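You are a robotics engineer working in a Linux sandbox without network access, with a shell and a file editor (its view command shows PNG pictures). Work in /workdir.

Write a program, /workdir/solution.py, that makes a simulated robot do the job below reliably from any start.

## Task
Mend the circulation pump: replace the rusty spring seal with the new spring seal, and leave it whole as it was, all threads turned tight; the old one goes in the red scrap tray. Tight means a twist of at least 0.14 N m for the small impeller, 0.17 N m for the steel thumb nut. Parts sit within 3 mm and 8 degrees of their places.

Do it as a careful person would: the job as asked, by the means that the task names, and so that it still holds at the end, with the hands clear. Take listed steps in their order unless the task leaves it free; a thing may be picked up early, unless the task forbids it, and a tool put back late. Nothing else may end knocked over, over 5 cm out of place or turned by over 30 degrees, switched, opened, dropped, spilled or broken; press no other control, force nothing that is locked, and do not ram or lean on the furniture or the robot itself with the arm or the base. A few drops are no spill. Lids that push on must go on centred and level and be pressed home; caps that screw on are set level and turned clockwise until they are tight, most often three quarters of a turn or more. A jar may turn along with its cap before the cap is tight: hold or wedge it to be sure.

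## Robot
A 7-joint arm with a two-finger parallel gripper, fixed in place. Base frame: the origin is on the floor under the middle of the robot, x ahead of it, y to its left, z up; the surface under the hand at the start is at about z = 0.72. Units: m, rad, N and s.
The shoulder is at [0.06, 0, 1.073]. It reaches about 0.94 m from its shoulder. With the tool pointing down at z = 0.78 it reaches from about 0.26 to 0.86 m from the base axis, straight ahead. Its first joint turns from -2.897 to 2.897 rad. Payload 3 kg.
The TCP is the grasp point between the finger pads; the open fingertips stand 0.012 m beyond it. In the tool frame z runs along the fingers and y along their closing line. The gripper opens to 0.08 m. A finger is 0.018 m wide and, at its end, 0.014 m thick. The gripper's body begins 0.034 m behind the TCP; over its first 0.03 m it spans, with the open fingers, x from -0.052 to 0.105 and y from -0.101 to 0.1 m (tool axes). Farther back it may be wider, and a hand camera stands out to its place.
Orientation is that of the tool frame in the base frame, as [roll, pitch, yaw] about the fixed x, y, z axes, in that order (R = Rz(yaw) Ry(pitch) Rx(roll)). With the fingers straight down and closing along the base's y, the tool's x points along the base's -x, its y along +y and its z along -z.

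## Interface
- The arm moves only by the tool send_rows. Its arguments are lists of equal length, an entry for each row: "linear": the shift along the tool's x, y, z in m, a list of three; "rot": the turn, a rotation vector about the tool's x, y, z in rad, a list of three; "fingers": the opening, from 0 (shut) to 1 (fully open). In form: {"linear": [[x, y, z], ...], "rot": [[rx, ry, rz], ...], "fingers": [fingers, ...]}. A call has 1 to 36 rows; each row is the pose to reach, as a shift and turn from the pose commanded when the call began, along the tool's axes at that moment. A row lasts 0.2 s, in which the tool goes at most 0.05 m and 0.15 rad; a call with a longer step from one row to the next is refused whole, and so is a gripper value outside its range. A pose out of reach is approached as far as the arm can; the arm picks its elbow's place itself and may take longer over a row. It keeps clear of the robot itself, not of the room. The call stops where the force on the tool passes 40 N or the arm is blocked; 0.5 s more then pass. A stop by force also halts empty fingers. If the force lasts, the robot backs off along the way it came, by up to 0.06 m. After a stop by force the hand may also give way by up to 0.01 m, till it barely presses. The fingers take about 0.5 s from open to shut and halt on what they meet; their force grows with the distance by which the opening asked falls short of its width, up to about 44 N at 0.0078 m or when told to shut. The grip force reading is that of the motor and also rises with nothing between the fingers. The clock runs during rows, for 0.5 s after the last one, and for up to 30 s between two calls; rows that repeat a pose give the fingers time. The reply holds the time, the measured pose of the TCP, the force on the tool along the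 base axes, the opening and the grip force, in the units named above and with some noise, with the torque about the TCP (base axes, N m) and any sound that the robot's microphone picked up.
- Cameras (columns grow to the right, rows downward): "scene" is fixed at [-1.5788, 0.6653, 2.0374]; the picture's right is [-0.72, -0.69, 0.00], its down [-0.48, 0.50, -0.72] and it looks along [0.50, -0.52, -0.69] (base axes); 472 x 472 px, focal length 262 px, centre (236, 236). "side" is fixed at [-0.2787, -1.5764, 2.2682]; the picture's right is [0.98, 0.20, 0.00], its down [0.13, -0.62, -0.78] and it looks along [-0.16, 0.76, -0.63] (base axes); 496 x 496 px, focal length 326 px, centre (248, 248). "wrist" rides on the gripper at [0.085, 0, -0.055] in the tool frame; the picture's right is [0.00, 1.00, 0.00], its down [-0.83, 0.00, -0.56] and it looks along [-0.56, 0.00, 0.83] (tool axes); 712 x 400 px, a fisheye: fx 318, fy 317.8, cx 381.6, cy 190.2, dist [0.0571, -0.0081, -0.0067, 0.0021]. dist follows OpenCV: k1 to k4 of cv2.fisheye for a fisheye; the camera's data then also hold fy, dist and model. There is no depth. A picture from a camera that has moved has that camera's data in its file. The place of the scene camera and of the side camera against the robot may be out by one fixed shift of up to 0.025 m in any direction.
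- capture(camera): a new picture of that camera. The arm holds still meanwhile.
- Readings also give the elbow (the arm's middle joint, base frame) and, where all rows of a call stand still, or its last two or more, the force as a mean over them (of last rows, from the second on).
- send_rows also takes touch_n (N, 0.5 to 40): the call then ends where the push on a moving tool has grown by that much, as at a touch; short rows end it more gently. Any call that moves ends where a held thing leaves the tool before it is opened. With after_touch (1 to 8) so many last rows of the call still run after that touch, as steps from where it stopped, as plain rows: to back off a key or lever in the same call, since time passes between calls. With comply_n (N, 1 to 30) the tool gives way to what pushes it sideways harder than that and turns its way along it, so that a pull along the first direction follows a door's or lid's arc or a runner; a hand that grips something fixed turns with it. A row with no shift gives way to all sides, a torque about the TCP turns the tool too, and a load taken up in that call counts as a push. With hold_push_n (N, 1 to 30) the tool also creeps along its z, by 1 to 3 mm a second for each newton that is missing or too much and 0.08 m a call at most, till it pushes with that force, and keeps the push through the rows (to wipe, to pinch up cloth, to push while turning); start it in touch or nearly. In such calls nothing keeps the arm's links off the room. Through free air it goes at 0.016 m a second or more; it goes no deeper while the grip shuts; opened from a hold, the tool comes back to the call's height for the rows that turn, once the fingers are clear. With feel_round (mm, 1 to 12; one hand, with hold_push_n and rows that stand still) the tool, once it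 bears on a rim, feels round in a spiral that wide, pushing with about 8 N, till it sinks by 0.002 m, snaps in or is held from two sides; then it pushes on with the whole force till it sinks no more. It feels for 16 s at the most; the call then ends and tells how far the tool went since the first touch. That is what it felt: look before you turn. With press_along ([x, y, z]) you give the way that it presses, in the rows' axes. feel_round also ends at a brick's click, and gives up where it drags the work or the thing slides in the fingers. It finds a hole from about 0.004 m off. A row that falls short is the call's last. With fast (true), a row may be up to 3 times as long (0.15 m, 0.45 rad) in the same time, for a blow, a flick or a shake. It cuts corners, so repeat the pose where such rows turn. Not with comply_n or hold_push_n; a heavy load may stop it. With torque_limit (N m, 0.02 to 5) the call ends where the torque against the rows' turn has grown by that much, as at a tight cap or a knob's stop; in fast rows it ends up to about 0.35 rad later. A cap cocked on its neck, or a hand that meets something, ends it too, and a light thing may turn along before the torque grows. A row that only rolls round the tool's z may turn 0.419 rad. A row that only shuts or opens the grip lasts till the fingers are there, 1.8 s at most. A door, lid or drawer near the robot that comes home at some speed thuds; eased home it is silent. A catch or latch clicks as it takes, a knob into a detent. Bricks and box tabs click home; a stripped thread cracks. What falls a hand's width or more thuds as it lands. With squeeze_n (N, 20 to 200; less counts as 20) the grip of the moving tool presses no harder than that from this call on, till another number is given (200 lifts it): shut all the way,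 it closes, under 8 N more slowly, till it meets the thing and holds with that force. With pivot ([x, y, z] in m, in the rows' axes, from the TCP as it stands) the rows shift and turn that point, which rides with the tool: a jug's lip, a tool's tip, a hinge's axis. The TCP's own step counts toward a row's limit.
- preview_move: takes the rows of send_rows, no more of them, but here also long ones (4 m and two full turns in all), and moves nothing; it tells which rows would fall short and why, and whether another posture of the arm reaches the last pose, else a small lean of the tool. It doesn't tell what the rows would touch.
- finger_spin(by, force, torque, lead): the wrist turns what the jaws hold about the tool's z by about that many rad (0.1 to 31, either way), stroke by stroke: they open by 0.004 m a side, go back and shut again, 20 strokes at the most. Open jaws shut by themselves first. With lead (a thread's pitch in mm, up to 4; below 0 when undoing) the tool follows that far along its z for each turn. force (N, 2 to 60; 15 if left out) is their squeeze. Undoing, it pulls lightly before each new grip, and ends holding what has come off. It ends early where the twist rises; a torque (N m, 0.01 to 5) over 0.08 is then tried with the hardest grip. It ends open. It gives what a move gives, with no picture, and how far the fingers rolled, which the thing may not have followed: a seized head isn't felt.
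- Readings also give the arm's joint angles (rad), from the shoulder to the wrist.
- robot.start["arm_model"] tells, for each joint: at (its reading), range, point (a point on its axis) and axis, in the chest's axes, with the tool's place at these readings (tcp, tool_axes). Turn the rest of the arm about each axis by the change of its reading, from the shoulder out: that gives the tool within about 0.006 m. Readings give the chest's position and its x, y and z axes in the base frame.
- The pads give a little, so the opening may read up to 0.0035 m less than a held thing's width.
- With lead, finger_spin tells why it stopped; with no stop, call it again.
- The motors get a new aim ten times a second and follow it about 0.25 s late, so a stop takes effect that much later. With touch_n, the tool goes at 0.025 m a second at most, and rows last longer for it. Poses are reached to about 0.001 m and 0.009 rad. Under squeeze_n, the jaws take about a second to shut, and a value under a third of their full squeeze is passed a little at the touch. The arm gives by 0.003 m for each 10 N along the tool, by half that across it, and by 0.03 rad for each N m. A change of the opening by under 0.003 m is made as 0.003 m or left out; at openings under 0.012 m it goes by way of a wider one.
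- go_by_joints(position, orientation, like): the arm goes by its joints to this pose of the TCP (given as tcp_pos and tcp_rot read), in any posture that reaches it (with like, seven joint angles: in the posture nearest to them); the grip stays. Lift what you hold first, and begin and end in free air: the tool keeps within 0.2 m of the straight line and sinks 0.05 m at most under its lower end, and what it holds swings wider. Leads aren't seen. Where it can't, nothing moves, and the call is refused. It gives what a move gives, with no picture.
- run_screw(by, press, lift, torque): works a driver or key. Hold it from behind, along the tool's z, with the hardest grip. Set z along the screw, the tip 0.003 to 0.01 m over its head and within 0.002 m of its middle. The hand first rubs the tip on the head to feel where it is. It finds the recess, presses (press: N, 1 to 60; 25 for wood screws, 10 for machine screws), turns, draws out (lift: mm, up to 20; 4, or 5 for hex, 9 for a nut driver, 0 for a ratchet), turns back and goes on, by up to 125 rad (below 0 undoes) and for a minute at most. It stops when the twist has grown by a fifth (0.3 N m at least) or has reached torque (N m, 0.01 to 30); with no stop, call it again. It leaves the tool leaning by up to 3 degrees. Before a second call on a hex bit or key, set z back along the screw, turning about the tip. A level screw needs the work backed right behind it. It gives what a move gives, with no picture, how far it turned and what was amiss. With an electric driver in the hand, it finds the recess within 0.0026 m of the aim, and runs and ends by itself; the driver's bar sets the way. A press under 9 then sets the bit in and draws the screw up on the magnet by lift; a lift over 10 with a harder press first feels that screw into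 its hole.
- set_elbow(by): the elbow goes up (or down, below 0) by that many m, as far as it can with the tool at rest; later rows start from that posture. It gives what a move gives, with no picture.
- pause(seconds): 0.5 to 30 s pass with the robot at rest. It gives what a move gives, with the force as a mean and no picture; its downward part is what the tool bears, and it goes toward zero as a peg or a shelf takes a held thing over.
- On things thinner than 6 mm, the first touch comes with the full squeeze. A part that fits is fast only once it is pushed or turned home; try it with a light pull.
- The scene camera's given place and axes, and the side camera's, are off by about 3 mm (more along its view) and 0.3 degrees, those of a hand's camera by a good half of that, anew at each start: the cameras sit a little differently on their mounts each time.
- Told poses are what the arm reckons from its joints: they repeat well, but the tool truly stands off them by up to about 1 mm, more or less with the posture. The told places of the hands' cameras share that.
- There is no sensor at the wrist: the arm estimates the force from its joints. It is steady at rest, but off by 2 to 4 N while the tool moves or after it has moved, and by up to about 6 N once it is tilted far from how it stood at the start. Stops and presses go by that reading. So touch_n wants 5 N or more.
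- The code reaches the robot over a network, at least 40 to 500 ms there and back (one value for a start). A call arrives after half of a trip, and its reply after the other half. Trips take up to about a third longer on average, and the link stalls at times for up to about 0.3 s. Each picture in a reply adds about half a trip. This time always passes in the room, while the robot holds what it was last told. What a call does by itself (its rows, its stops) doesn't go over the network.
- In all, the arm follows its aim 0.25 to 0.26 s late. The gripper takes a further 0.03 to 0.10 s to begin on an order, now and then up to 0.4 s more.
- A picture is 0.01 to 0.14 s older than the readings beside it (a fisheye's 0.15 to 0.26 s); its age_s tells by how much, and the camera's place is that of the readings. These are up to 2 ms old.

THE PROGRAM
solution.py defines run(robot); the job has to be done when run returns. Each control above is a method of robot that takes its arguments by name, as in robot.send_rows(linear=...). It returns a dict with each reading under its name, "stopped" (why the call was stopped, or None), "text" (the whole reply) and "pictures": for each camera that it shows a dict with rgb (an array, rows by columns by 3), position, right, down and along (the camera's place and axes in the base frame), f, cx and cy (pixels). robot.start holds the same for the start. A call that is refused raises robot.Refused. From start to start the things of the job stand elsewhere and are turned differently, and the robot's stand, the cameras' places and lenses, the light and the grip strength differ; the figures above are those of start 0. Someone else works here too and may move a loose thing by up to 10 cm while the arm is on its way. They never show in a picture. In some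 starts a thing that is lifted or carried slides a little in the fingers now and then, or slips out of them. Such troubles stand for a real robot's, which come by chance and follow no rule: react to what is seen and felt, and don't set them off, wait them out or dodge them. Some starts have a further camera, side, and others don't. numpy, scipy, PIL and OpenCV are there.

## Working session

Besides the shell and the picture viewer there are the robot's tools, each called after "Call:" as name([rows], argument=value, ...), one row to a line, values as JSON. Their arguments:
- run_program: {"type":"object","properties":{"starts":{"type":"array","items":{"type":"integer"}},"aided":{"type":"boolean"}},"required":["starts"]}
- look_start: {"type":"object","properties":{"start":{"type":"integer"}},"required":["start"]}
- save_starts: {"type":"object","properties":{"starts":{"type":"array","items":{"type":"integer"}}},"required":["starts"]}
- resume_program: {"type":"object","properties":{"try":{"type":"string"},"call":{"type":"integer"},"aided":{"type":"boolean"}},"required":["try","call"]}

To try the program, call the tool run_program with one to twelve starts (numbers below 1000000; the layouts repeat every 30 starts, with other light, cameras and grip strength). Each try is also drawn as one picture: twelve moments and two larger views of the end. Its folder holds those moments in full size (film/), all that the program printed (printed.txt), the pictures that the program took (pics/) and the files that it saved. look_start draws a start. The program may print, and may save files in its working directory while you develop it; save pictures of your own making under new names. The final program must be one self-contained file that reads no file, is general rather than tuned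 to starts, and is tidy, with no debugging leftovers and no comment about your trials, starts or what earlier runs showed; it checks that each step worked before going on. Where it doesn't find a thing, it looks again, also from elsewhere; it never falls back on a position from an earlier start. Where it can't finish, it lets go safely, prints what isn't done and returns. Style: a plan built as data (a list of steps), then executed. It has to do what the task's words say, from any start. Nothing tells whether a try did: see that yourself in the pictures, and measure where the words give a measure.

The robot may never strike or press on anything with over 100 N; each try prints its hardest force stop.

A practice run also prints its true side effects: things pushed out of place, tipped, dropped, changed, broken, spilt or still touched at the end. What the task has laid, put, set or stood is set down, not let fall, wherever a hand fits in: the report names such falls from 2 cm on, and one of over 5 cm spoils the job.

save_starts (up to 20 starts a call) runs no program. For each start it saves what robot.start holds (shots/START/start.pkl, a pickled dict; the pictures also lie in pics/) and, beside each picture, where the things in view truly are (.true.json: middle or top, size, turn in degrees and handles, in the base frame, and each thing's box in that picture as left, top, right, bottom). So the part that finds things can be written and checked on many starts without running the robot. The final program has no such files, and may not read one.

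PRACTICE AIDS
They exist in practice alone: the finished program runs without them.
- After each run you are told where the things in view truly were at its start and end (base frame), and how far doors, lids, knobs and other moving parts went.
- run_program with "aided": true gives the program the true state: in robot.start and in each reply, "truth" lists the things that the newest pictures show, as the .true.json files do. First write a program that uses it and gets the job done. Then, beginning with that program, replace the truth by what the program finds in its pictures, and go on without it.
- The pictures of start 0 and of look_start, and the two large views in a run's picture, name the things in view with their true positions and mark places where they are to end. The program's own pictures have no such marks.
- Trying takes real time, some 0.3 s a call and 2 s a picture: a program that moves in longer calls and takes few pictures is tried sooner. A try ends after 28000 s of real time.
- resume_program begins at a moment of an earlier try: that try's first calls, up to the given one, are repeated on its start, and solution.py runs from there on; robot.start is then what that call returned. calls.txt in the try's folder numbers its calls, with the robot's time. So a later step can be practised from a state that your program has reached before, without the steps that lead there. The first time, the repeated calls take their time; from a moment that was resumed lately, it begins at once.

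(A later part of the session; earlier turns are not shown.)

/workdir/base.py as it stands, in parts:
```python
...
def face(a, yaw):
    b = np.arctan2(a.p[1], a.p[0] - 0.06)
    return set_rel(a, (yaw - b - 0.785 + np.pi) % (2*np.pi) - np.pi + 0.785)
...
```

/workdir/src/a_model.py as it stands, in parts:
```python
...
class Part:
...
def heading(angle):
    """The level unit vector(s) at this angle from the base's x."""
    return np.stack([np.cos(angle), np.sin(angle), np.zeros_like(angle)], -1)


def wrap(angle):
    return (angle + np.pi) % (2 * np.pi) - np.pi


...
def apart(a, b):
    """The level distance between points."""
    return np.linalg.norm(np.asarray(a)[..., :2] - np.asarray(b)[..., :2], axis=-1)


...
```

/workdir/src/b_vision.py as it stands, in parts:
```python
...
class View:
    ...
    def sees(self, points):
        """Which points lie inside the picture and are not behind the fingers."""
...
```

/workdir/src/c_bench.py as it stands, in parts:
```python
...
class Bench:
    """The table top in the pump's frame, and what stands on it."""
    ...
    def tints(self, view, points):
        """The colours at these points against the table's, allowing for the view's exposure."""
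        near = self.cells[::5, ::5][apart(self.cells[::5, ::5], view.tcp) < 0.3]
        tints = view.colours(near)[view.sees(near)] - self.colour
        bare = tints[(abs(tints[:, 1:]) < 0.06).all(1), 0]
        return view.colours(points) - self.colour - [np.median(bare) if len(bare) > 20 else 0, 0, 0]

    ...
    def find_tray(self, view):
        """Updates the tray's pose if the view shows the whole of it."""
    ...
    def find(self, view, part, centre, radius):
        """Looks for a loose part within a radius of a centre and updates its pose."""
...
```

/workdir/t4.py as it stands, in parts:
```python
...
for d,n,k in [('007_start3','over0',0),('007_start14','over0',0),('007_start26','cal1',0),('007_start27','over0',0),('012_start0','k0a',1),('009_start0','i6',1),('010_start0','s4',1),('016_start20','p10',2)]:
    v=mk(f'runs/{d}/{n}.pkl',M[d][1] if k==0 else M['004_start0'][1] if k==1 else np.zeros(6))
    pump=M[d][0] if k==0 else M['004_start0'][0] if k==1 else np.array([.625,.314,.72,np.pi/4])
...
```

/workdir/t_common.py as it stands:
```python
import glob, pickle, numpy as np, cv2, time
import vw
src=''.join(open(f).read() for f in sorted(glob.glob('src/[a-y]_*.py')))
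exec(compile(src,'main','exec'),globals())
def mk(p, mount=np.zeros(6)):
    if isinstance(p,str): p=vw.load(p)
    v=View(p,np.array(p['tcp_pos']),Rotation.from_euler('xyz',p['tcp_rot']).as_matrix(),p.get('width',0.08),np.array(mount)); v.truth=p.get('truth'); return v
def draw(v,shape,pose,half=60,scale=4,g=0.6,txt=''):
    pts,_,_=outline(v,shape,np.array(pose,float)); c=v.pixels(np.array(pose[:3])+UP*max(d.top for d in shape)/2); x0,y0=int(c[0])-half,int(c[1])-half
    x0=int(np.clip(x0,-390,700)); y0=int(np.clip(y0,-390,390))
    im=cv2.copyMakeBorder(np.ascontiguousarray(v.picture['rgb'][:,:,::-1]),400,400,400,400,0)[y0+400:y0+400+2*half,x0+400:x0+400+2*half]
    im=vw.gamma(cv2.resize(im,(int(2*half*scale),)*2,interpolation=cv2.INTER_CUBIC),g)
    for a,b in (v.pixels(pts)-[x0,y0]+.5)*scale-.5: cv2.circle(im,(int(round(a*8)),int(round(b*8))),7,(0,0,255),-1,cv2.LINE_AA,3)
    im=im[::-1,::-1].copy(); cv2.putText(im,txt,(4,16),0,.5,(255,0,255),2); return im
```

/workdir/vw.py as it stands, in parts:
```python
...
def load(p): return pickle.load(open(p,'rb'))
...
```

```bash
cd /workdir && cat ex6.py ex7.py ex8.py ex9.py; cat vw.py; cat lg.sh; cat summ2.py; cat t5.py
```

```text
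def run(robot):
    a = Arm(robot)
    y = np.radians(45); u = np.array([np.cos(y), np.sin(y), 0]); v = np.array([-u[1], u[0], 0]); C = np.array([0.5553, 0.2438, 0])
    a.move(C + Z*0.92); face(a, y); a.call('set_elbow', by=0.2)
    # impeller
    fetch(a, [0.272, 0.375], 0.72 + 0.8405 - 0.807, down(y), 0.045, 0.024, top=0.92)
    a.move(C + Z*0.92, step=0.048); a.move(C + Z*0.865, hold=1); print(tr(a.snap('j0'), 'impeller'))
    set_rel(a, 3.3); settle(a, C + Z*0.858, down(yaw_of(a.R)))
    r = a.move(at(a.p, 0.838), step=0.001, touch_n=6, tag='insert'); print('imp touch', r['tcp_pos'], tr(a.snap('j1'), 'impeller'))
    a.move(a.p - Z*0.001)
    for k in range(3):
        stroke(a, 5.0, 0.024, 0.04, -0.001, torque_limit=0.5); print(k, a.last['stopped'], tr(a.snap('j2'), 'impeller'))
    a.call('finger_spin', by=8, torque=0.25, lead=1.0); print(a.last['text'].split('\n')[-3:], tr(a.snap('j2'), 'impeller'))
    a.f = 0.5; a.move(C + Z*0.9, hold=1); face(a, y)
    # ring
    fetch(a, [0.7283, 0.1696], 0.7328, down(y), 0.052, 0.034)
    a.move(C + Z*0.9, step=0.048); settle(a, C + Z*0.856); print(tr(a.snap('q0'), 'ring'))
    r = a.move(at(a.p, 0.838), step=0.001, touch_n=6, tag='insert'); print('ring touch', r['tcp_pos'], tr(a.snap('q1'), 'ring'))
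    a.move(f=0.05/0.08); a.move(C + Z*0.88, hold=1); print(tr(a.snap('q2'), 'ring'))
    # housing
    fetch(a, [0.4107, 0.3445], 0.794, down(y), 0.055, 0, top=0.96)
    a.move(C + Z*0.96, step=0.048); settle(a, C + Z*0.93); a.snap('g0')
    a.move(at(a.p, 0.885), step=0.005, touch_n=8); settle(a, C + Z*0.882); print(tr(a.snap('g1'), 'housing'))
    r = a.move(at(a.p, 0.859), step=0.001, touch_n=8, tag='insert'); print('housing touch', r['tcp_pos'], tr(a.snap('g2'), 'housing'))
    r = a.move(at(a.p, 0.855), step=0.001, touch_n=20, tag='insert'); print('housing touch', r['tcp_pos'], tr(a.snap('g2'), 'housing'))
    a.move(f=0.055/0.08); a.move(C + Z*0.9, hold=1); print(tr(a.snap('g3'), 'housing'))
    N = [C + 0.058*(u*np.cos(t) + v*np.sin(t)) for t in np.radians([125, -125, 0])]
    for i, (n, s) in enumerate(zip(N, [(0.605, 0.048), (0.643, 0.085), (0.677, 0.121)])):
        near = lambda pic: [t for t in tr(pic, 'nut') if np.linalg.norm(np.array(t[0][:2]) - n[:2]) < 0.02]
        fetch(a, s, 0.7355, down(y), 0.04, 0.020)
        a.move(n + Z*0.9, step=0.048); set_rel(a, 3.3); settle(a, n + Z*0.872, down(yaw_of(a.R))); print(near(a.snap(f'k{i}')))
        r = a.move(at(a.p, 0.858), step=0.001, touch_n=6, tag='insert'); print('nut touch', r['tcp_pos'], near(a.snap(f'k{i}a')))
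        a.move(a.p - Z*0.0007)
        for k in range([7, 10, 9][i]):
            stroke(a, 5.0, 0.020, 0.034, -0.0008 if k < 8 else 0, back=i < 2 or k < 8, **({'torque_limit': 0.3} if i == 1 else {}))
            if k in (0, 6, 7, 8) or a.last['stopped']: print(k, a.last['stopped'], a.last['ft_torque'], near(a.snap('k')))
            if a.last['stopped']: break
        if i == 0:
            a.call('finger_spin', by=12, torque=0.3, lead=1.0); print(a.last['text'].split('\n')[-3:], near(a.snap('k')))
        else:
            a.move(f=0.034/0.08); set_rel(a, 2.0); a.move(f=0)
            for j in range(5):
                roll(a, 0.01 * (j + 1), hold=2); print('  twist', a.last['tcp_rot'][2], a.last['ft_torque'], near(a.snap('k')) if j == 4 else '')
        a.move(f=0.034/0.08); a.move(at(a.p, 0.9)); face(a, y)
    a.move(C + Z*0.93, down(y), hold=1); a.snap('end')
def run(robot):
    a = Arm(robot)
    y = np.radians(45); u = np.array([np.cos(y), np.sin(y), 0]); v = np.array([-u[1], u[0], 0]); C = np.array([0.5553, 0.2438, 0])
    def twist(p, name, wide, shuts):
        for shut in shuts:
            a.move(at(p, a.p[2]), f=wide/0.08); set_rel(a, 2.0); a.move(p, down(yaw_of(a.R)), hold=1); a.move(f=shut/0.08)
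            for by in (0.02, 0.03, 0.05, 0.1, 0.3, 1.0):
                r = roll(a, by, hold=2)
                print(name, shut, by, r['grip_force'], r['ft_torque'][2], r.get('heard'), [t[2] for t in tr(a.snap('k'), name) if np.linalg.norm(np.array(t[0][:2]) - p[:2]) < 0.01] if by in (0.02, 0.1, 1.0) else '')
        a.move(f=wide/0.08); a.move(at(a.p, 0.9))
    if robot.start['time_s'] > 700:
        twist(C + u*0.058 + Z*0.8565, 'nut', 0.034, (0.020, 0.0))
        n = C + 0.058*(u*np.cos(-2.182) + v*np.sin(-2.182))
        a.move(at(n, 0.9), f=0.034/0.08); a.move(at(n, 0.8592), hold=1); set_rel(a, 3.0)
        for k in range(2): stroke(a, 4.5, 0.020, 0.034, -0.0007)
        a.call('finger_spin', by=12, torque=0.3, lead=1.0); print(a.last['text'].split('\n')[-3:], tr(a.snap('k'), 'nut')); a.f = 0.45
        twist(n + Z*0.8565, 'nut', 0.034, (0.020, 0.0))
        return
    twist(C + Z*0.8405, 'impeller', 0.04, (0.025, 0.022, 0.0))
    t = np.radians(-80); o = np.array([np.cos(t), np.sin(t), 0]); w = np.array([-o[1], o[0], 0]); S = C + 0.058*o
    a.move(at(S + o*0.13, 0.9), f=0.4)
    for side, yaw, far, cases in (('-x', 100, 0.066, [(0, .05), (0, .07), (0, .09), (0, .112), (.06, .07), (.06, .112), (-.06, .112)]), ('+y', 10, 0.115, [(0, .045), (0, .112)]),
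                                  ('+x', -80, 0.135, [(0, .04), (0, .05), (0, .07), (0, .112), (.02, .112), (.035, .112), (-.035, .112), (.055, .112), (-.055, .112)])):
        a.move(at(S + o*0.15, 0.9)); face(a, np.radians(yaw))
        for s, h in cases:
            a.move(S + o*far + w*s + Z*(0.852 - h), down(np.radians(yaw)), hold=1)
            r = a.move(S + o*0.02 + w*s + Z*(0.852 - h), step=0.003, touch_n=6)
            d = a.R.T @ (at(S, 0.852) - r['tcp_pos'])
            print(side, s, h, 'stud tip in tool frame', np.round(d, 4), bool(r['stopped']))
            a.move(S + o*far + w*s + Z*(0.852 - h))
        a.move(at(a.p, 0.9))
def run(robot):
    a = Arm(robot)
    C = np.array([0.5553, 0.2438, 0])
    t = np.radians(-80); o = np.array([np.cos(t), np.sin(t), 0]); S = C + 0.058*o
    a.move(at(a.p, 0.9), f=0.3)
    a.move(at(S + o*0.13, 0.9))
    def probe(side, yaw, far, near, cases):
        a.move(at(S + o*0.13, 0.9)); face(a, np.radians(yaw)); R = down(np.radians(yaw))
        lat = R[:, 0] if 'y' in side else R[:, 1]
        for s, h in cases:
            a.move(S + o*far - lat*s + Z*(0.852 - h), R, hold=1)
            r = a.move(S + o*near - lat*s + Z*(0.852 - h), step=0.004, touch_n=6)
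            d = a.R.T @ (at(S, 0.852) - r['tcp_pos'])
            print(side, np.round(d, 4), bool(r['stopped']))
            a.move(S + o*far - lat*s + Z*(0.852 - h))
        a.move(at(a.p, 0.9))
    cs = [(.03, .05), (.04, .05), (.06, .05), (.085, .05), (.05, .07), (.07, .07), (.09, .07), (.075, .1), (.1, .1), (-.03, .05), (-.045, .055)]
    probe('+y', 10, 0.115, 0.0, cs)
    probe('-y', 190, 0.115, 0.0, cs)
    probe('+x', -80, 0.14, 0.02, [(0, .044), (0, .047), (0, .06), (0, .085), (0, .1)])
    probe('+y', 10, 0.115, 0.02, [(0, .02), (0, .03)])
def run(robot):
    a = Arm(robot)
    C, y, u, v = pump_truth(robot.start['truth'])
    g = lambda T: [t for t in T if 'new' in t['name'] and 'centre' in t]
    s = np.array(g(robot.start['truth'])[0]['centre'])
    a.move(at(s, 1.05), step=0.048); face(a, y); R = down(y); a.move(at(s, 0.9), R, f=0.5, step=0.048)
    n = [0]
    def look(tag):
        n[0] += 1
        t = g(a.snap(f'p{n[0]:02d}')['truth'])
        if not t: print(tag, 'unseen'); return None
        d = a.R.T @ (np.array(t[0]['centre']) - a.last['tcp_pos'])
        a.log.write(f"## {n[0]} {tag} {np.round(d*1000)} tilt {t[0]['tilt']} yaw {t[0]['yaw']} w {a.last['width']} g {a.last['grip_force']} {t[0]['centre']}\n"); a.log.flush()
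        return np.array(t[0]['centre'])
    for k in range(5):
        a.move(at(s, 0.80), f=0.5, step=0.048); s2 = look('hover')
        if s2 is None: return
        s = s2; a.move(at(s, 0.77), hold=1); a.move(at(s, 0.7365), hold=1); a.move(f=0.017/0.08); look('grip')
        try:
            a.move(at(s, 0.92)); look('up')
            a.move(at(C, 0.92), step=0.048); look('far')
            a.move(at(s, 0.92), step=0.048); a.move(at(s, 0.76)); look('back')
            put(a, s, 0.7364, 0.04, 0.8)
        except RuntimeError as e:
            print(k, e); a.log.write(f'## {e}\n'); a.move(f=0.5); a.move(at(a.p, 0.92)); s2 = look('lost')
            if s2 is None: return
            s = s2; a.move(at(s, 0.92))
import numpy as np, cv2, pickle
def load(p): return pickle.load(open(p,'rb'))
def project(pic,P):
    P=np.asarray(P,float); d=P-np.asarray(pic['position'])
    x=d@np.asarray(pic['right']); y=d@np.asarray(pic['down']); z=d@np.asarray(pic['along'])
    r=np.hypot(x,y)+1e-12; th=np.arctan2(r,z); k=pic['dist']; t2=th*th
    td=th*(1+t2*(k[0]+t2*(k[1]+t2*(k[2]+t2*k[3]))))
    return np.stack([pic['cx']+pic['f']*td*x/r, pic['cy']+pic['fy']*td*y/r],-1)
def plane(pic,o,u,v,w,h,res,interp=cv2.INTER_CUBIC):
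    "picture resampled on a plane: o centre, u right, v down"
    a=(np.arange(int(w/res))+.5)*res-w/2; b=(np.arange(int(h/res))+.5)*res-h/2
    P=np.asarray(o)+a[None,:,None]*np.asarray(u)+b[:,None,None]*np.asarray(v)
    q=project(pic,P).astype(np.float32)
    return cv2.remap(np.ascontiguousarray(pic['rgb'][:,:,::-1]),q[...,0],q[...,1],interp)
def gamma(im,g=0.6): return (255*(im/255.)**g).astype(np.uint8)
def grid(ims,n):
    ims=list(ims)+[ims[0]*0]*(-len(ims)%n)
    return np.vstack([np.hstack(ims[j:j+n]) for j in range(0,len(ims),n)])
def overlay(pic,circles,centre,half=100,scale=3,g=0.6,flip=True):
    "circles: (x,y,z,r,colour); crop about the 3-d point centre"
    c=project(pic,centre); x0,y0=int(c[0])-half,int(c[1])-half
    im=cv2.copyMakeBorder(np.ascontiguousarray(pic['rgb'][:,:,::-1]),400,400,400,400,0)[y0+400:y0+400+2*half,x0+400:x0+400+2*half]
    im=gamma(cv2.resize(im,None,fx=scale,fy=scale,interpolation=cv2.INTER_CUBIC),g)
    for x,y,z,r,col in circles:
        t=np.linspace(0,2*np.pi,48,endpoint=False)
        q=project(pic,np.c_[x+r*np.cos(t),y+r*np.sin(t),z+0*t])
        for u,v in (q-[x0,y0]+.5)*scale-.5: cv2.circle(im,(int(round(u*8)),int(round(v*8))),8,col,-1,cv2.LINE_AA,3)
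    return im[::-1,::-1].copy() if flip else im
def pump_truth(truth):
    h = [t for t in truth if 'housing' in t['name']][0]
    y = np.radians(h['yaw'] + 90); u = np.array([np.cos(y), np.sin(y), 0]); v = np.array([-u[1], u[0], 0])
    C = np.array([*h['centre'][:2], 0]) + u*0.0035
    return C, y, u, v
def crop(pic,y0=0,y1=300,x0=180,x1=480,s=2,g=.7):
    return gamma(cv2.resize(pic['rgb'][::-1,::-1,::-1][y0:y1,x0:x1],None,fx=s,fy=s,interpolation=cv2.INTER_CUBIC),g)
#!/bin/bash
sed -e 's/time_s: //; s/tcp_pos: //; s/tcp_rot: //; s/wrist_force/F/; s/ft_torque/T/; s/mean force/mF/; s/width/w/; s/grip_force/g/; s/ ; joints allow[^]]*]//; s/ ; joint angles[^]]*]//; s/, /,/g' $1/log.txt
import json, numpy as np, pickle, glob
from vw import *
for s in range(30):
    T=[]
    for f in glob.glob(f'shots/{s}/pics/*.true.json')+glob.glob(f'shots/{s}/*.true.json'):
        d=json.load(open(f)); T+= d if isinstance(d,list) else d['things']
    C,y,u,v=pump_truth(T)
    g=lambda n:([t for t in T if n in t['name'] and 'centre' in t]+[dict(centre=[np.nan]*3,yaw=0)])[0]
    uv=lambda t:np.round([(np.array(t['centre'])-C)@u,(np.array(t['centre'])-C)@v],3)
    L=g('leaflet'); st=pickle.load(open(f'shots/{s}/start.pkl','rb'))
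    print(s,np.round(C[:2],3),round(np.degrees(y)),'seal',uv(g('new')),'tray',uv(g('tray')),round(g('tray')['yaw']-np.degrees(y)+90),'leaf',uv(L),round(L['yaw']-np.degrees(y)+90),'tcp',np.round(st['tcp_pos'],2))
print(L); print(g('tray'))
from t_common import *
M=pickle.load(open('mounts.pkl','rb'))
ims=[]
for s in (3,14,26,27):
    d=f'007_start{s}'; pump,mount=M[d]
    V=[mk(f'runs/{d}/{n}.pkl',mount) for n in ('over0','over1','cal0','cal1','cal3')]
    t=time.time(); b=Bench(pump,V); t1=time.time()-t
    T=lambda n:[t for v in V for t in v.truth if n in t['name'] and 'centre' in t][0]
    print(d,np.round(b.colour,2),np.round(b.span,3),round(t1,2))
    seal=Part('s',NEW_SEAL,None,None,False); b.parts=[seal,Part('h',HOUSING,None,pump+[0,0,.068,0])]
    for v in V:
        t=time.time(); ok=b.find_tray(v); t1=time.time()-t; ok2=b.find(v,seal,placed(pump,[0,.15,0]),.4)
        print('   ',ok,ok and (np.round((b.tray[:2]-T('tray')['centre'][:2])*1000),round(np.degrees(wrap(2*(b.tray[3]-np.radians(T('tray')['yaw'])))/2))),ok2,ok2 and np.round((seal.pose[:2]-T('new')['centre'][:2])*1000,1),round(t1,2),round(time.time()-t,2))
    t=time.time(); H=b.heights(0.003)-b.level; print(time.time()-t)
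    im=cv2.applyColorMap(np.clip(H/.3*255+25*b.top,0,255).astype(np.uint8),cv2.COLORMAP_JET); im[(H==0)&~b.top]=0
    q=V[0].pixels(b.cells).astype(np.float32); pic=cv2.remap(np.ascontiguousarray(V[0].picture['rgb'][:,:,::-1]),q,None,cv2.INTER_LINEAR)
    e=b.top^ndimage.binary_erosion(b.top); pic[e]=(0,0,255)
    ims+=[cv2.resize(x[::-1,::-1][10:250,50:380],None,fx=2,fy=2) for x in (pic,im)]
cv2.imwrite('v/a.png',vw.grid(ims,2))
```

```bash
cd /workdir && ls runs/008_start0 runs/009_start0 runs/010_start0 runs/012_start0 runs/013_start0 runs/014_start0 runs/016_start18; cat runs/012_start0/printed.txt | head -60; nproc; free -g
```

```text
runs/008_start0:
calls.txt
film
film.png
h0.pkl
h1.pkl
h2.pkl
h3.pkl
in0.pkl
in1.pkl
in2.pkl
in3.pkl
log.txt
nut_before.pkl
nut_off0.pkl
nut_off1.pkl
nut_off2.pkl
nut_up0.pkl
nut_up1.pkl
nut_up2.pkl
pics
printed.txt
solution.py

runs/009_start0:
calls.txt
film
film.png
i0.pkl
i1.pkl
i2.pkl
i3.pkl
i4.pkl
i5.pkl
i6.pkl
log.txt
pics
printed.txt
r0.pkl
r1.pkl
r2.pkl
r3.pkl
s0.pkl
s1.pkl
solution.py

runs/010_start0:
calls.txt
end.pkl
film
film.png
g0.pkl
g1.pkl
g2.pkl
g3.pkl
j0.pkl
j1.pkl
j2.pkl
k.pkl
k0.pkl
k0a.pkl
k1.pkl
k1a.pkl
k2.pkl
k2a.pkl
log.txt
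pics
printed.txt
q0.pkl
q1.pkl
q2.pkl
s2.pkl
s3.pkl
s4.pkl
s5.pkl
s6.pkl
s7.pkl
s8.pkl
solution.py

runs/012_start0:
calls.txt
end.pkl
film
film.png
g0.pkl
g1.pkl
g2.pkl
g3.pkl
j0.pkl
j1.pkl
j2.pkl
k.pkl
k0.pkl
k0a.pkl
k1.pkl
k1a.pkl
k2.pkl
k2a.pkl
log.txt
pics
printed.txt
q0.pkl
q1.pkl
q2.pkl
solution.py

runs/013_start0:
calls.txt
film
film.png
k.pkl
log.txt
pics
printed.txt
solution.py

runs/014_start0:
calls.txt
film
film.png
k.pkl
log.txt
pics
printed.txt
solution.py

runs/016_start18:
calls.txt
film
film.png
log.txt
p01.pkl
p02.pkl
p03.pkl
p04.pkl
p05.pkl
p06.pkl
p07.pkl
p08.pkl
p09.pkl
p10.pkl
p11.pkl
p12.pkl
p13.pkl
p14.pkl
p15.pkl
p16.pkl
p17.pkl
p18.pkl
p19.pkl
p20.pkl
p21.pkl
p22.pkl
p23.pkl
p24.pkl
p25.pkl
pics
printed.txt
solution.py
[([0.555, 0.246, 0.846], [0.83, 0.862], -120.0, 1)]
imp touch [0.5564, 0.2438, 0.8458] [([0.555, 0.244, 0.827], [0.811, 0.842], 50.0, 0)]
0 None [([0.555, 0.244, 0.826], [0.81, 0.841], 123.0, 0)]
1 None [([0.555, 0.244, 0.825], [0.809, 0.84], -163.0, 0)]
2 None [([0.555, 0.244, 0.824], [0.808, 0.839], -90.0, 0)]
['fingers rolled: 3.735', 'strokes: 3', 'stopped: the twist at the wrist rose to the torque asked for'] [([0.555, 0.244, 0.823], [0.807, 0.838], 51.0, 0)]
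[([0.555, 0.245, 0.847], [0.843, 0.852], -45.0, 0), ([0.261, 0.5, 0.732], [0.724, 0.74], -134.0, 0)]
ring touch [0.5555, 0.244, 0.8497] [([0.555, 0.245, 0.841], [0.836, 0.846], -45.0, 2), ([0.261, 0.5, 0.732], [0.724, 0.74], -134.0, 0)]
[([0.555, 0.244, 0.832], [0.827, 0.836], -44.0, 0), ([0.261, 0.5, 0.732], [0.724, 0.74], -134.0, 0)]
[([0.552, 0.243, 0.848], [0.808, 0.888], -45.0, 0)]
housing touch [0.556, 0.2441, 0.8613] [([0.553, 0.242, 0.828], [0.788, 0.868], -45.0, 0)]
housing touch [0.5564, 0.2442, 0.8612] [([0.553, 0.242, 0.828], [0.788, 0.868], -45.0, 0)]
[([0.553, 0.242, 0.828], [0.788, 0.868], -45.0, 0)]
[]
nut touch [0.4983, 0.2543, 0.8577] []
0 None [0.23, 0.03, 0.0] []
4 stopped in row 23: the force on the tool passed its limit at 45 N (the readings are from after the stop); the commanded pose is now the measured one [0.11, 0.1, -0.08] []
['fingers rolled: 2.356', 'strokes: 4', 'stopped: the twist at the wrist rose to the torque asked for'] []
[([0.564, 0.187, 0.863], [0.857, 0.87], -143.0, 0)]
nut touch [0.5659, 0.1863, 0.8631] [([0.565, 0.187, 0.853], [0.847, 0.86], -142.0, 0)]
0 None [-0.11, -0.18, 0.0] [([0.565, 0.187, 0.853], [0.846, 0.859], -67.0, 0)]
4 stopped in row 8: the torque grew by the amount asked; the commanded pose is now the measured one [0.0, -0.02, 0.09] [([0.565, 0.187, 0.85], [0.843, 0.856], 22.0, 0)]
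  twist -0.801 [0.05, 0.03, -0.08] 
  twist -0.824 [0.22, -0.08, -0.06] 
  twist -0.852 [0.11, -0.04, -0.12] 
  twist -0.892 [0.14, -0.09, 0.01] 
  twist -0.941 [0.22, -0.11, -0.02] [([0.565, 0.187, 0.85], [0.843, 0.856], 14.0, 0)]
[([0.595, 0.285, 0.864], [0.857, 0.87], -144.0, 0)]
nut touch [0.5977, 0.2848, 0.8628] [([0.596, 0.285, 0.853], [0.847, 0.86], -144.0, 0)]
0 None [-0.16, -0.29, -0.12] [([0.596, 0.285, 0.853], [0.846, 0.859], -71.0, 0)]
6 None [0.15, -0.02, -0.04] [([0.596, 0.285, 0.848], [0.841, 0.854], 10.0, 0)]
7 None [-0.15, 0.01, -0.16] [([0.596, 0.285, 0.847], [0.841, 0.854], -176.0, 0)]
8 None [-0.02, 0.18, -0.11] [([0.596, 0.285, 0.847], [0.841, 0.854], -180.0, 0)]
  twist -0.661 [0.04, 0.09, 0.25] 
  twist -0.68 [0.31, 0.01, 0.45] 
  twist -0.705 [0.41, -0.02, 0.41] 
  twist -0.747 [0.18, -0.04, 0.49] 
  twist -0.798 [0.16, 0.01, 0.48] [([0.596, 0.285, 0.847], [0.841, 0.854], 174.0, 0)]
2
               total        used        free      shared  buff/cache   available
Mem:               3           0           3           0           0           3
Swap:              0           0           0
```

View /workdir/start0/pics/000_wrist.png

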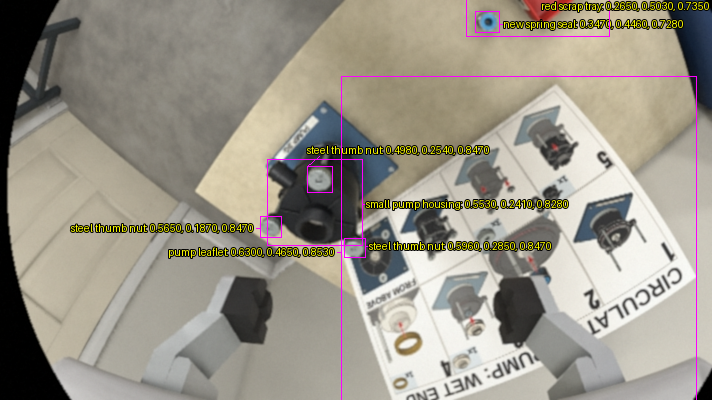

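```bash
cd /workdir && cat ex3.py ex4.py ex5.py; echo ------; cat runs/008_start0/printed.txt | cut -c1-260; echo; cat runs/009_start0/printed.txt | cut -c1-260; echo; cat runs/010_start0/printed.txt | cut -c1-260 | head -30;  cat runs/013_start0/printed.txt runs/014_start0/printed.txt | cut -c1-200 | head -70
```

```text
def pump_truth(truth):
    h = [t for t in truth if 'housing' in t['name']][0]
    y = np.radians(h['yaw'] + 90); u = np.array([np.cos(y), np.sin(y), 0]); v = np.array([-u[1], u[0], 0])
    C = np.array([*h['centre'][:2], 0]) + u*0.0035
    return C, y, u, v
def run(robot):
    a = Arm(robot)
    C, y, u, v = pump_truth(robot.start['truth']); Z = np.array([0, 0, 1.])
    a.move(C + v*0.16 - u*0.08 + Z*1.10, down(y, -0.3), hold=1, step=0.048); a.snap('over0')
    a.move(C - v*0.05 - u*0.02 + Z*1.05, down(y, -0.3), hold=1, step=0.048); a.snap('over1')
    a.move(C + Z*0.93, down(y), hold=1, step=0.048); a.snap('cal0')
    for i, d in enumerate([1.57, 0, -1.57]):
        a.move(C + Z*0.93, down(y + d), hold=1, astep=0.4)
        if d: a.snap(f'cal{i+1}')
def run(robot):
    a = Arm(robot)
    C, y, u, v = pump_truth(robot.start['truth'])
    N = [C + 0.058*(u*np.cos(t) + v*np.sin(t)) for t in np.radians([125, -125, 0])]
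    spots = [C + u*uu - v*0.175 for uu in (-0.10, -0.05, 0.0)]
    for i, n in enumerate(N):
        a.move(n + Z*0.90, down(y), f=0.034/0.08, step=0.048)
        set_rel(a, -1.85)
        a.move(n + Z*0.8565, down(yaw_of(a.R)), step=0.02, hold=1)
        if i == 0: a.snap('nut_before')
        for k in range(9):
            stroke(a, -5.3, 0.020, 0.034, 0.00084, back=k < 5)
            if k >= 5:
                p0 = a.p.copy(); R0 = a.R.copy()
                r = a.move(a.p + Z*0.004, step=0.001, touch_n=6, tag='pull', hold=1)
                if not r['stopped']: break
                a.move(p0, R0, f=0.034/0.08); set_rel(a, -1.85)
        print('nut', i, 'strokes', k + 1, tr(a.snap(f'nut_off{i}'), 'nut'))
        a.move(a.p + Z*0.02, step=0.01); face(a, y); a.move(n + Z*0.90, down(y), hold=1); a.snap(f'nut_up{i}')
        put(a, spots[i], 0.72 + 0.0155, 0.04)
    a.move(C + Z*0.92, down(y), f=0.055/0.08, step=0.048, hold=1); a.snap('h0')
    a.move(C + Z*0.862, step=0.02, hold=1); a.move(f=0); a.snap('h1')
    a.move(C + Z*0.88, step=0.003, touch_n=15); a.move(C + Z*0.96, step=0.02, hold=1); a.snap('h2')
    put(a, C + v*0.175 - u*0.03, 0.862 - 0.068, 0.055, top=0.9)
    print(a.snap('h3')['truth'])
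    a.move(C + Z*0.90, step=0.048, hold=1); print(a.snap('in0')['truth'])
    a.move(C + Z*0.87 - u*0.05, hold=1); a.snap('in1')
    a.move(C + Z*0.89 + u*0.05, hold=1); a.snap('in2')
    a.move(C + Z*0.87, hold=1); a.snap('in3')
def run(robot):
    a = Arm(robot)
    y = np.radians(45); u = np.array([np.cos(y), np.sin(y), 0]); v = np.array([-u[1], u[0], 0]); C = np.array([0.5553, 0.2438, 0])
    a.move(C + Z*0.86, down(y), f=0.05/0.08, hold=1)
    a.move(C + Z*0.8405, step=0.01, hold=1); a.snap('r0')
    a.move(f=0.034/0.08); a.snap('r1')
    a.move(C + Z*0.855, step=0.002, touch_n=10); a.move(C + Z*0.87, hold=1); print(tr(a.snap('r2'), 'ring'))
    a.move(C + Z*0.90)
    put(a, C + u*0.07 - v*0.175, 0.72 + 0.013, 0.05, top=0.76); print(tr(a.snap('r3'), 'ring'))
    a.move(a.p*[1, 1, 0] + Z*0.9)
    a.move(C + Z*0.9, f=0.04/0.08); a.move(C + Z*0.87, hold=1); a.snap('i0')
    set_rel(a, -1.85)
    a.move(C + Z*0.8405, down(yaw_of(a.R)), step=0.01, hold=1); a.snap('i1')
    a.move(f=0.02/0.08); 
    r = roll(a, -1.0, torque_limit=0.6); print(tr(a.snap('i2'), 'impeller'))
    if r['stopped']: return
    a.move(f=0.04/0.08); set_rel(a, -1.85)
    for k in range(12):
        stroke(a, -5.3, 0.024, 0.04, 0.001, back=False)
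        p0 = a.p.copy(); R0 = a.R.copy()
        r = a.move(a.p + Z*0.004, step=0.001, touch_n=7, tag='pull', hold=1)
        print(k, tr(a.snap('i3'), 'impeller'))
        if not r['stopped']: break
        a.move(p0, R0, f=0.04/0.08); set_rel(a, -1.85)
    a.move(a.p + Z*0.02, step=0.004); face(a, y); a.move(C + Z*0.88, down(y), hold=1); a.snap('i4')
    a.move(C + Z*0.92, down(y), hold=1); a.snap('i5')
    put(a, C - u*0.105 + v*0.29, 0.72 + 0.8405 - 0.807, 0.045, top=0.78); print(tr(a.snap('i6'), 'impeller'))
    a.move(a.p*[1, 1, 0] + Z*0.9)
    a.move(C + Z*0.9, f=0.034/0.08); a.move(C + Z*0.87, hold=1); print(tr(a.snap('s0'), 'rusty'))
    a.move(C + Z*0.845, hold=1); a.snap('s1')
------
STOPPED stopped in row 4: the force on the tool changed by as much as was asked; the commanded pose now lies on the row's line, as far along as the tool got
STOPPED stopped in row 4: the force on the tool changed by as much as was asked; the commanded pose now lies on the row's line, as far along as the tool got
nut 0 strokes 8 [([0.596, 0.285, 0.847], [0.841, 0.854], -45.0, 0), ([0.498, 0.254, 0.858], [0.851, 0.864], -134.0, 0), ([0.565, 0.187, 0.847], [0.841, 0.854], -45.0, 0)]
STOPPED stopped in row 7: the force on the tool changed by as much as was asked; the commanded pose now lies on the row's line, as far along as the tool got
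STOPPED stopped in row 4: the force on the tool changed by as much as was asked; the commanded pose now lies on the row's line, as far along as the tool got
STOPPED stopped in row 4: the force on the tool changed by as much as was asked; the commanded pose now lies on the row's line, as far along as the tool got
nut 1 strokes 8 [([0.596, 0.285, 0.847], [0.841, 0.854], -45.0, 0), ([0.605, 0.048, 0.726], [0.72, 0.733], 44.0, 0), ([0.565, 0.187, 0.858], [0.851, 0.864], -135.0, 0)]
STOPPED stopped in row 7: the force on the tool changed by as much as was asked; the commanded pose now lies on the row's line, as far along as the tool got
STOPPED stopped in row 5: the force on the tool changed by as much as was asked; the commanded pose now lies on the row's line, as far along as the tool got
STOPPED stopped in row 5: the force on the tool changed by as much as was asked; the commanded pose now lies on the row's line, as far along as the tool got
nut 2 strokes 8 [([0.595, 0.285, 0.858], [0.852, 0.865], -136.0, 0), ([0.605, 0.048, 0.726], [0.72, 0.733], 44.0, 0), ([0.643, 0.085, 0.726], [0.72, 0.733], 52.0, 0)]
STOPPED stopped in row 5: the force on the tool changed by as much as was asked; the commanded pose now lies on the row's line, as far along as the tool got
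STOPPED stopped in row 7: the force on the tool changed by as much as was asked; the commanded pose now lies on the row's line, as far along as the tool got
[{'name': 'new spring seal', 'centre': [0.347, 0.446, 0.728], 'size': [0.023, 0.023, 0.016], 'yaw': 7.0, 'tilt': 0, 'foot_top_z': [0.72, 0.736]}, {'name': 'wear ring', 'centre': [0.555, 0.244, 0.832], 'size': [0.039, 0.039, 0.008], 'yaw': -45.0, 'tilt': 0, 'fo
[{'name': 'new spring seal', 'centre': [0.347, 0.446, 0.728], 'size': [0.023, 0.023, 0.016], 'yaw': 7.0, 'tilt': 0, 'foot_top_z': [0.72, 0.736]}, {'name': 'wear ring', 'centre': [0.555, 0.244, 0.832], 'size': [0.039, 0.039, 0.008], 'yaw': -45.0, 'tilt': 0, 'fo

[([0.347, 0.446, 0.728], [0.72, 0.736], 7.0, 0), ([0.555, 0.244, 0.861], [0.857, 0.865], -45.0, 0)]
STOPPED stopped in row 7: the force on the tool changed by as much as was asked; the commanded pose now lies on the row's line, as far along as the tool got
[([0.728, 0.17, 0.724], [0.72, 0.728], -45.0, 0)]
[([0.555, 0.244, 0.823], [0.807, 0.839], 12.0, 0)]
STOPPED stopped in row 4: the force on the tool changed by as much as was asked; the commanded pose now lies on the row's line, as far along as the tool got
0 [([0.555, 0.244, 0.824], [0.809, 0.84], -47.0, 0)]
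STOPPED stopped in row 4: the force on the tool changed by as much as was asked; the commanded pose now lies on the row's line, as far along as the tool got
1 [([0.555, 0.244, 0.825], [0.809, 0.841], -126.0, 0)]
STOPPED stopped in row 5: the force on the tool changed by as much as was asked; the commanded pose now lies on the row's line, as far along as the tool got
2 [([0.555, 0.244, 0.826], [0.81, 0.842], 144.0, 0)]
3 [([0.554, 0.244, 0.83], [0.813, 0.847], 59.0, 3)]
STOPPED stopped in row 7: the force on the tool changed by as much as was asked; the commanded pose now lies on the row's line, as far along as the tool got
[([0.272, 0.375, 0.736], [0.72, 0.751], -120.0, 0)]
[([0.555, 0.244, 0.799], [0.791, 0.807], -45.0, 0)]

probe 0 [0.5548, 0.2435, 0.8065] False
STOPPED stopped in row 7: the force on the tool changed by as much as was asked; the commanded pose now lies on the row's line, as far along as the tool got
probe 20 [0.555, 0.2442, 0.8175] True
probe 60 [0.5552, 0.2428, 0.8059] False
STOPPED stopped in row 7: the force on the tool changed by as much as was asked; the commanded pose now lies on the row's line, as far along as the tool got
probe 90 [0.5558, 0.2427, 0.8181] True
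probe 125 [0.5547, 0.2442, 0.8057] False
probe 180 [0.555, 0.2438, 0.8054] False
[([0.554, 0.245, 0.851], [0.843, 0.859], -45.0, 1)]
STOPPED stopped in row 7: the force on the tool changed by as much as was asked; the commanded pose now lies on the row's line, as far along as the tool got
[([0.261, 0.5, 0.732], [0.724, 0.74], -134.0, 0)]
[([0.347, 0.446, 0.891], [0.883, 0.899], 7.0, 0)]
[([0.555, 0.245, 0.833], [0.824, 0.841], 97.0, 0)]
STOPPED stopped in row 11: the force on the tool changed by as much as was asked; the commanded pose now lies on the row's line, as far along as the tool got
[0.5556, 0.2435, 0.8233] [([0.555, 0.244, 0.815], [0.807, 0.823], 97.0, 0)]
[0.5552, 0.2431, 0.8076] [([0.555, 0.244, 0.799], [0.791, 0.807], 97.0, 0)]
[([0.555, 0.244, 0.799], [0.791, 0.807], 97.0, 0)]
STOPPED stopped in row 5: the force on the tool passed its limit at 40 N (the readings are from after the stop); the commanded pose is now the measured one
[([0.451, 0.703, 0.015], [0.0, 0.031], -44.0, 180)]
imp touch [0.4687, 0.325, 0.8386] [([0.451, 0.703, 0.015], [0.0, 0.031], -44.0, 180)]
0 None [([0.451, 0.703, 0.015], [0.0, 0.031], -44.0, 180)]
1 None [([0.451, 0.703, 0.015], [0.0, 0.031], -44.0, 180)]
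2 None [([0.451, 0.703, 0.015], [0.0, 0.031], -44.0, 180)]
['fingers rolled: 0.0', 'strokes: 0', 'stopped: the jaws are shut, and hold nothing'] [([0.451, 0.703, 0.015], [0.0, 0.031], -44.0, 180)]
STOPPED stopped in row 2: the force on the tool passed its limit at 40 N (the readings are from after the stop); the commanded pose is now the measured one
[([0.728, 0.17, 0.724], [0.72, 0.728], -45.0, 0)]
STOPPED stopped in row 33: the force on the tool changed by as much as was asked; the commanded pose now lies on the row's line, as far along as the tool got
ring touch [0.3953, 0.3363, 0.7337] []
[([0.728, 0.17, 0.724], [0.72, 0.728], -45.0, 0)]
STOPPED stopped in row 3: the force on the tool passed its limit at 65 N (the readings are from after the stop); the commanded pose is now the measured one
impeller 0.025 0.02 22.1 0.42 None [51.0]
impeller 0.025 0.03 21.6 0.24 None 
impeller 0.025 0.05 22.2 0.27 None 
impeller 0.025 0.1 21.6 0.27 None [49.0]
impeller 0.025 0.3 21.6 0.35 None 
impeller 0.025 1.0 21.9 0.08 None [48.0]
impeller 0.022 0.02 42.9 0.57 None [48.0]
impeller 0.022 0.03 42.3 0.3 None 
impeller 0.022 0.05 43.5 0.31 None 
impeller 0.022 0.1 42.9 0.4 None [48.0]
impeller 0.022 0.3 42.7 0.31 None 
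impeller 0.022 1.0 43.2 0.51 None [48.0]
impeller 0.0 0.02 43.7 0.62 None [48.0]
impeller 0.0 0.03 43.4 0.65 None 
impeller 0.0 0.05 43.1 0.4 None 
impeller 0.0 0.1 43.9 0.39 None [48.0]
impeller 0.0 0.3 43.8 0.69 None 
impeller 0.0 1.0 43.3 0.35 None [48.0]
-x 0 0.05 stud tip in tool frame [-0.0557  0.0003 -0.0502] True
-x 0 0.07 stud tip in tool frame [-0.0553  0.     -0.0696] True
-x 0 0.09 stud tip in tool frame [-0.0556 -0.0005 -0.0905] True
-x 0 0.112 stud tip in tool frame [-0.0605  0.0004 -0.1111] True
-x 0.06 0.07 stud tip in tool frame [-0.0206  0.0602 -0.0708] False
-x 0.06 0.112 stud tip in tool frame [-0.0258  0.0596 -0.1127] True
-x -0.06 0.112 stud tip in tool frame [-0.0362 -0.0596 -0.1121] True
+y 0 0.045 stud tip in tool frame [ 0.0003  0.1035 -0.0451] True
+y 0 0.112 stud tip in tool frame [-0.0002  0.1122 -0.1092] True
+x 0 0.04 stud tip in tool frame [ 0.0211 -0.0001 -0.0396] False
+x 0 0.05 stud tip in tool frame [ 0.0986  0.0001 -0.0494] True
+x 0 0.07 stud tip in tool frame [ 1.124e-01 -1.000e-04 -6.970e-02] True
Traceback (most recent call last):
  File "solution.py", line 124, in run
    a.move(S + o*far + w*s + Z*(0.852 - h), down(np.radians(yaw)), hold=1)
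    ~~~~~~^^^^^^^^^^^^^^^^^^^^^^^^^^^^^^^^^^^^^^^^^^^^^^^^^^^^^^^^^^^^^^^^
  File "solution.py", line 30, in move
    if rep['stopped'] and 'as was asked' not in rep['stopped']: raise RuntimeError(rep['stopped'])
                                                                ^^^^^^^^^^^^^^^^^^^^^^^^^^^^^^^^^^
RuntimeError: stopped in row 3: the force on the tool passed its limit at 40 N (the readings are from after the stop); the commanded pose is now the measured one
nut 0.02 0.02 21.9 0.01 None [174.0]
nut 0.02 0.03 22.0 -0.01 None 
nut 0.02 0.05 22.0 0.17 None 
nut 0.02 0.1 23.0 0.1 None [173.0]
nut 0.02 0.3 21.7 0.14 None 
nut 0.02 1.0 21.4 -0.22 None [173.0]
nut 0.0 0.02 43.6 0.1 None [173.0]
nut 0.0 0.03 44.0 0.18 None 
nut 0.0 0.05 44.2 0.24 None 
nut 0.0 0.1 44.1 0.31 None [171.0]
nut 0.0 0.3 44.1 0.13 None 
nut 0.0 1.0 44.0 0.21 None [167.0]
['fingers rolled: 6.039', 'strokes: 5', 'stopped: the twist at the wrist rose to the torque asked for'] [([0.596, 0.285, 0.847], [0.841, 0.854], 167.0, 0), ([0.579, 0.137, 0.726], [0.72, 0.733], 43.0,
nut 0.02 0.02 22.2 0.22 None [-169.0]
nut 0.02 0.03 21.9 0.15 None 
nut 0.02 0.05 20.2 0.24 None 
nut 0.02 0.1 21.5 0.03 None [-170.0]
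nut 0.02 0.3 22.4 0.19 None 
nut 0.02 1.0 22.2 -0.04 None [-170.0]
nut 0.0 0.02 43.8 0.08 None [-170.0]
nut 0.0 0.03 44.0 0.13 None 
nut 0.0 0.05 43.7 0.02 None 
nut 0.0 0.1 44.1 0.01 None [-172.0]
nut 0.0 0.3 43.9 0.13 None 
nut 0.0 1.0 43.3 0.24 None [-177.0]
```

View /workdir/runs/012_start0/film.png

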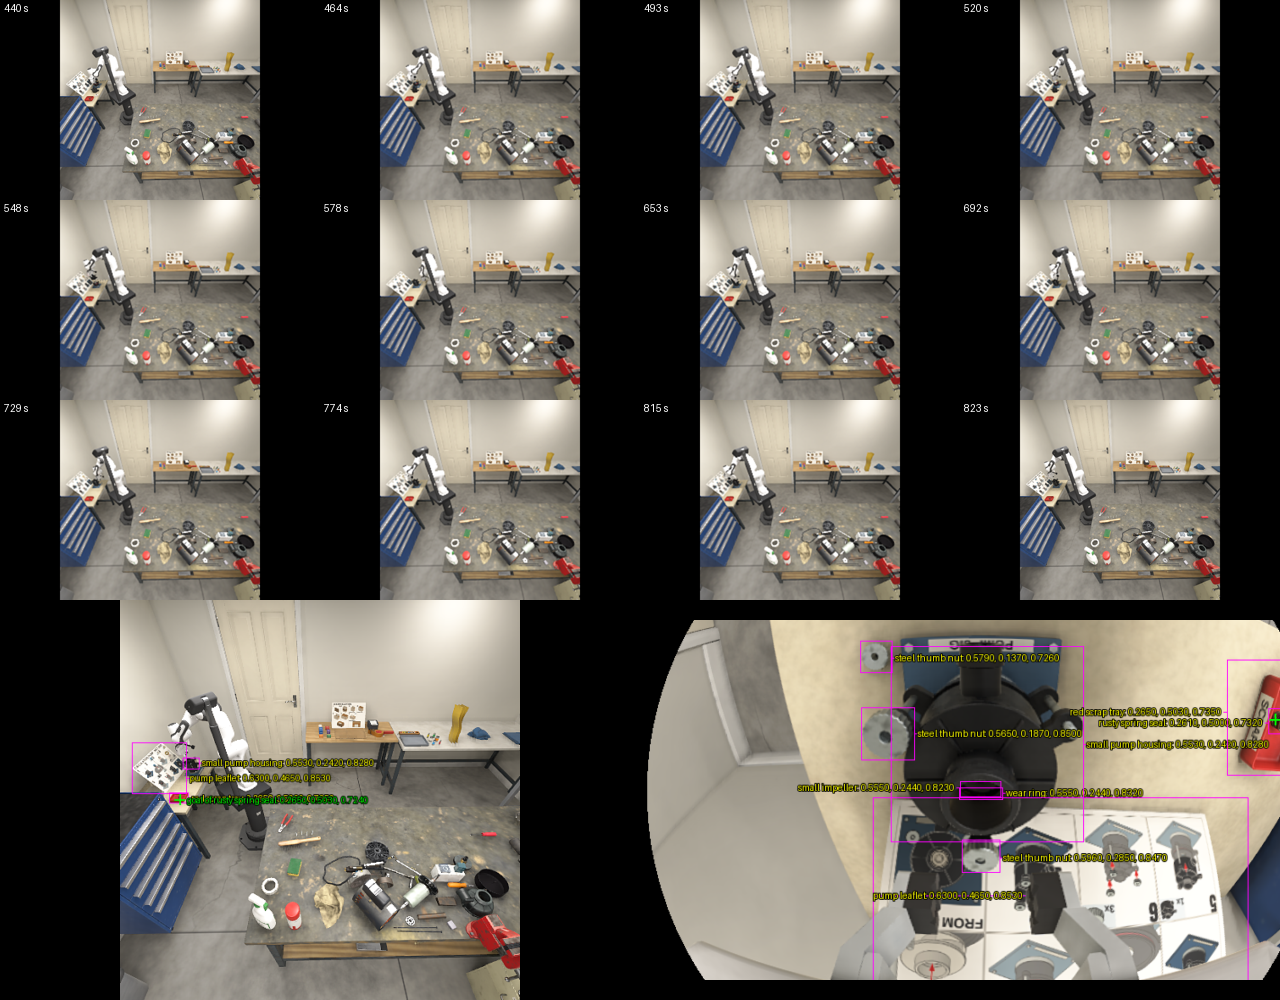

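```bash
cd /workdir && cat > t6.py <<'EOF'
from t_common import *
M=pickle.load(open('mounts.pkl','rb')); pump,mount=M['004_start0']
print(pump,mount, sorted(glob.glob('runs/004_start0/*.pkl')))
V=[mk(f'runs/004_start0/{n}.pkl',mount) for n in ('over0','over1','cal0','cal1','cal3')]
b=Bench(pump,V); b.find_tray(V[0])
K={'nut':NUT,'housing':HOUSING,'wear':RING,'impeller':IMPELLER,'new':NEW_SEAL,'rusty':OLD_SEAL}
for f in sorted(glob.glob('runs/00[89]_start0/*.pkl')+glob.glob('runs/01[02]_start0/*.pkl')):
    v=mk(f,mount); out=[]
    for t in v.truth:
        k=[K[n] for n in K if n in t['name'] and 'centre' in t]
        if not k or t['foot_top_z'][0]>0.73 or t['foot_top_z'][0]<0.7: continue
        k=k[0]; c=np.array(t['centre'])
        if k is HOUSING: c=c+0.0035*heading(np.radians(t['yaw']+90))
        if apart(c,v.tcp)>0.3: continue
        p=Part('x',k,None,None,False); b.parts=[p]
        vis=v.sees(np.array([[c[0],c[1],t['foot_top_z'][1]]]))[0]
        if not vis: continue
        t0=time.time(); ok=b.find(v,p,c+[0.003,0.003,0],0.015)
        tint=np.round(np.median(b.tints(v,[c[0],c[1],t['foot_top_z'][0]+k.face[2]]+(k.face[0]+k.face[1])/2*heading(np.arange(12)*.52)),0),2)
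        out.append(f"{t['name'].split()[-1] if k is not OLD_SEAL else 'old'} d{apart(c,v.tcp):.2f} "+(str(np.round((p.pose[:2]-c[:2])*1000,1))+(f" y{np.degrees(wrap(p.pose[3]-np.radians(t['yaw']+90))):.1f}" if k.keyed else '') if ok else f'MISS {tint}'))
    print(f[5:],round(v.tcp[2],2),' | '.join(out))
EOF
python3 t6.py
```

```text
[0.55573277 0.24378945 0.72       0.78364064] [-0.00068219 -0.00119206 -0.00186997 -0.00166416 -0.00201788  0.00085757] ['runs/004_start0/leaf0.pkl', 'runs/004_start0/leaf1.pkl', 'runs/004_start0/leaf2.pkl', 'runs/004_start0/leafb0.pkl', 'runs/004_start0/leafb1.pkl', 'runs/004_start0/leafb2.pkl', 'runs/004_start0/pump0.pkl', 'runs/004_start0/pump1.pkl', 'runs/004_start0/pump2.pkl', 'runs/004_start0/pump3.pkl', 'runs/004_start0/pump4.pkl', 'runs/004_start0/pumpside0.pkl', 'runs/004_start0/pumpside1.pkl', 'runs/004_start0/pumptop.pkl']Traceback (most recent call last):
  File "/workdir/t6.py", line 4, in <module>
    V=[mk(f'runs/004_start0/{n}.pkl',mount) for n in ('over0','over1','cal0','cal1','cal3')]
       ~~^^^^^^^^^^^^^^^^^^^^^^^^^^^^^^^^^^
  File "/workdir/t_common.py", line 6, in mk
    if isinstance(p,str): p=vw.load(p)
                            ~~~~~~~^^^
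  File "/workdir/vw.py", line 2, in load
    def load(p): return pickle.load(open(p,'rb'))
                                    ~~~~^^^^^^^^
FileNotFoundError: [Errno 2] No such file or directory: 'runs/004_start0/over0.pkl'
```

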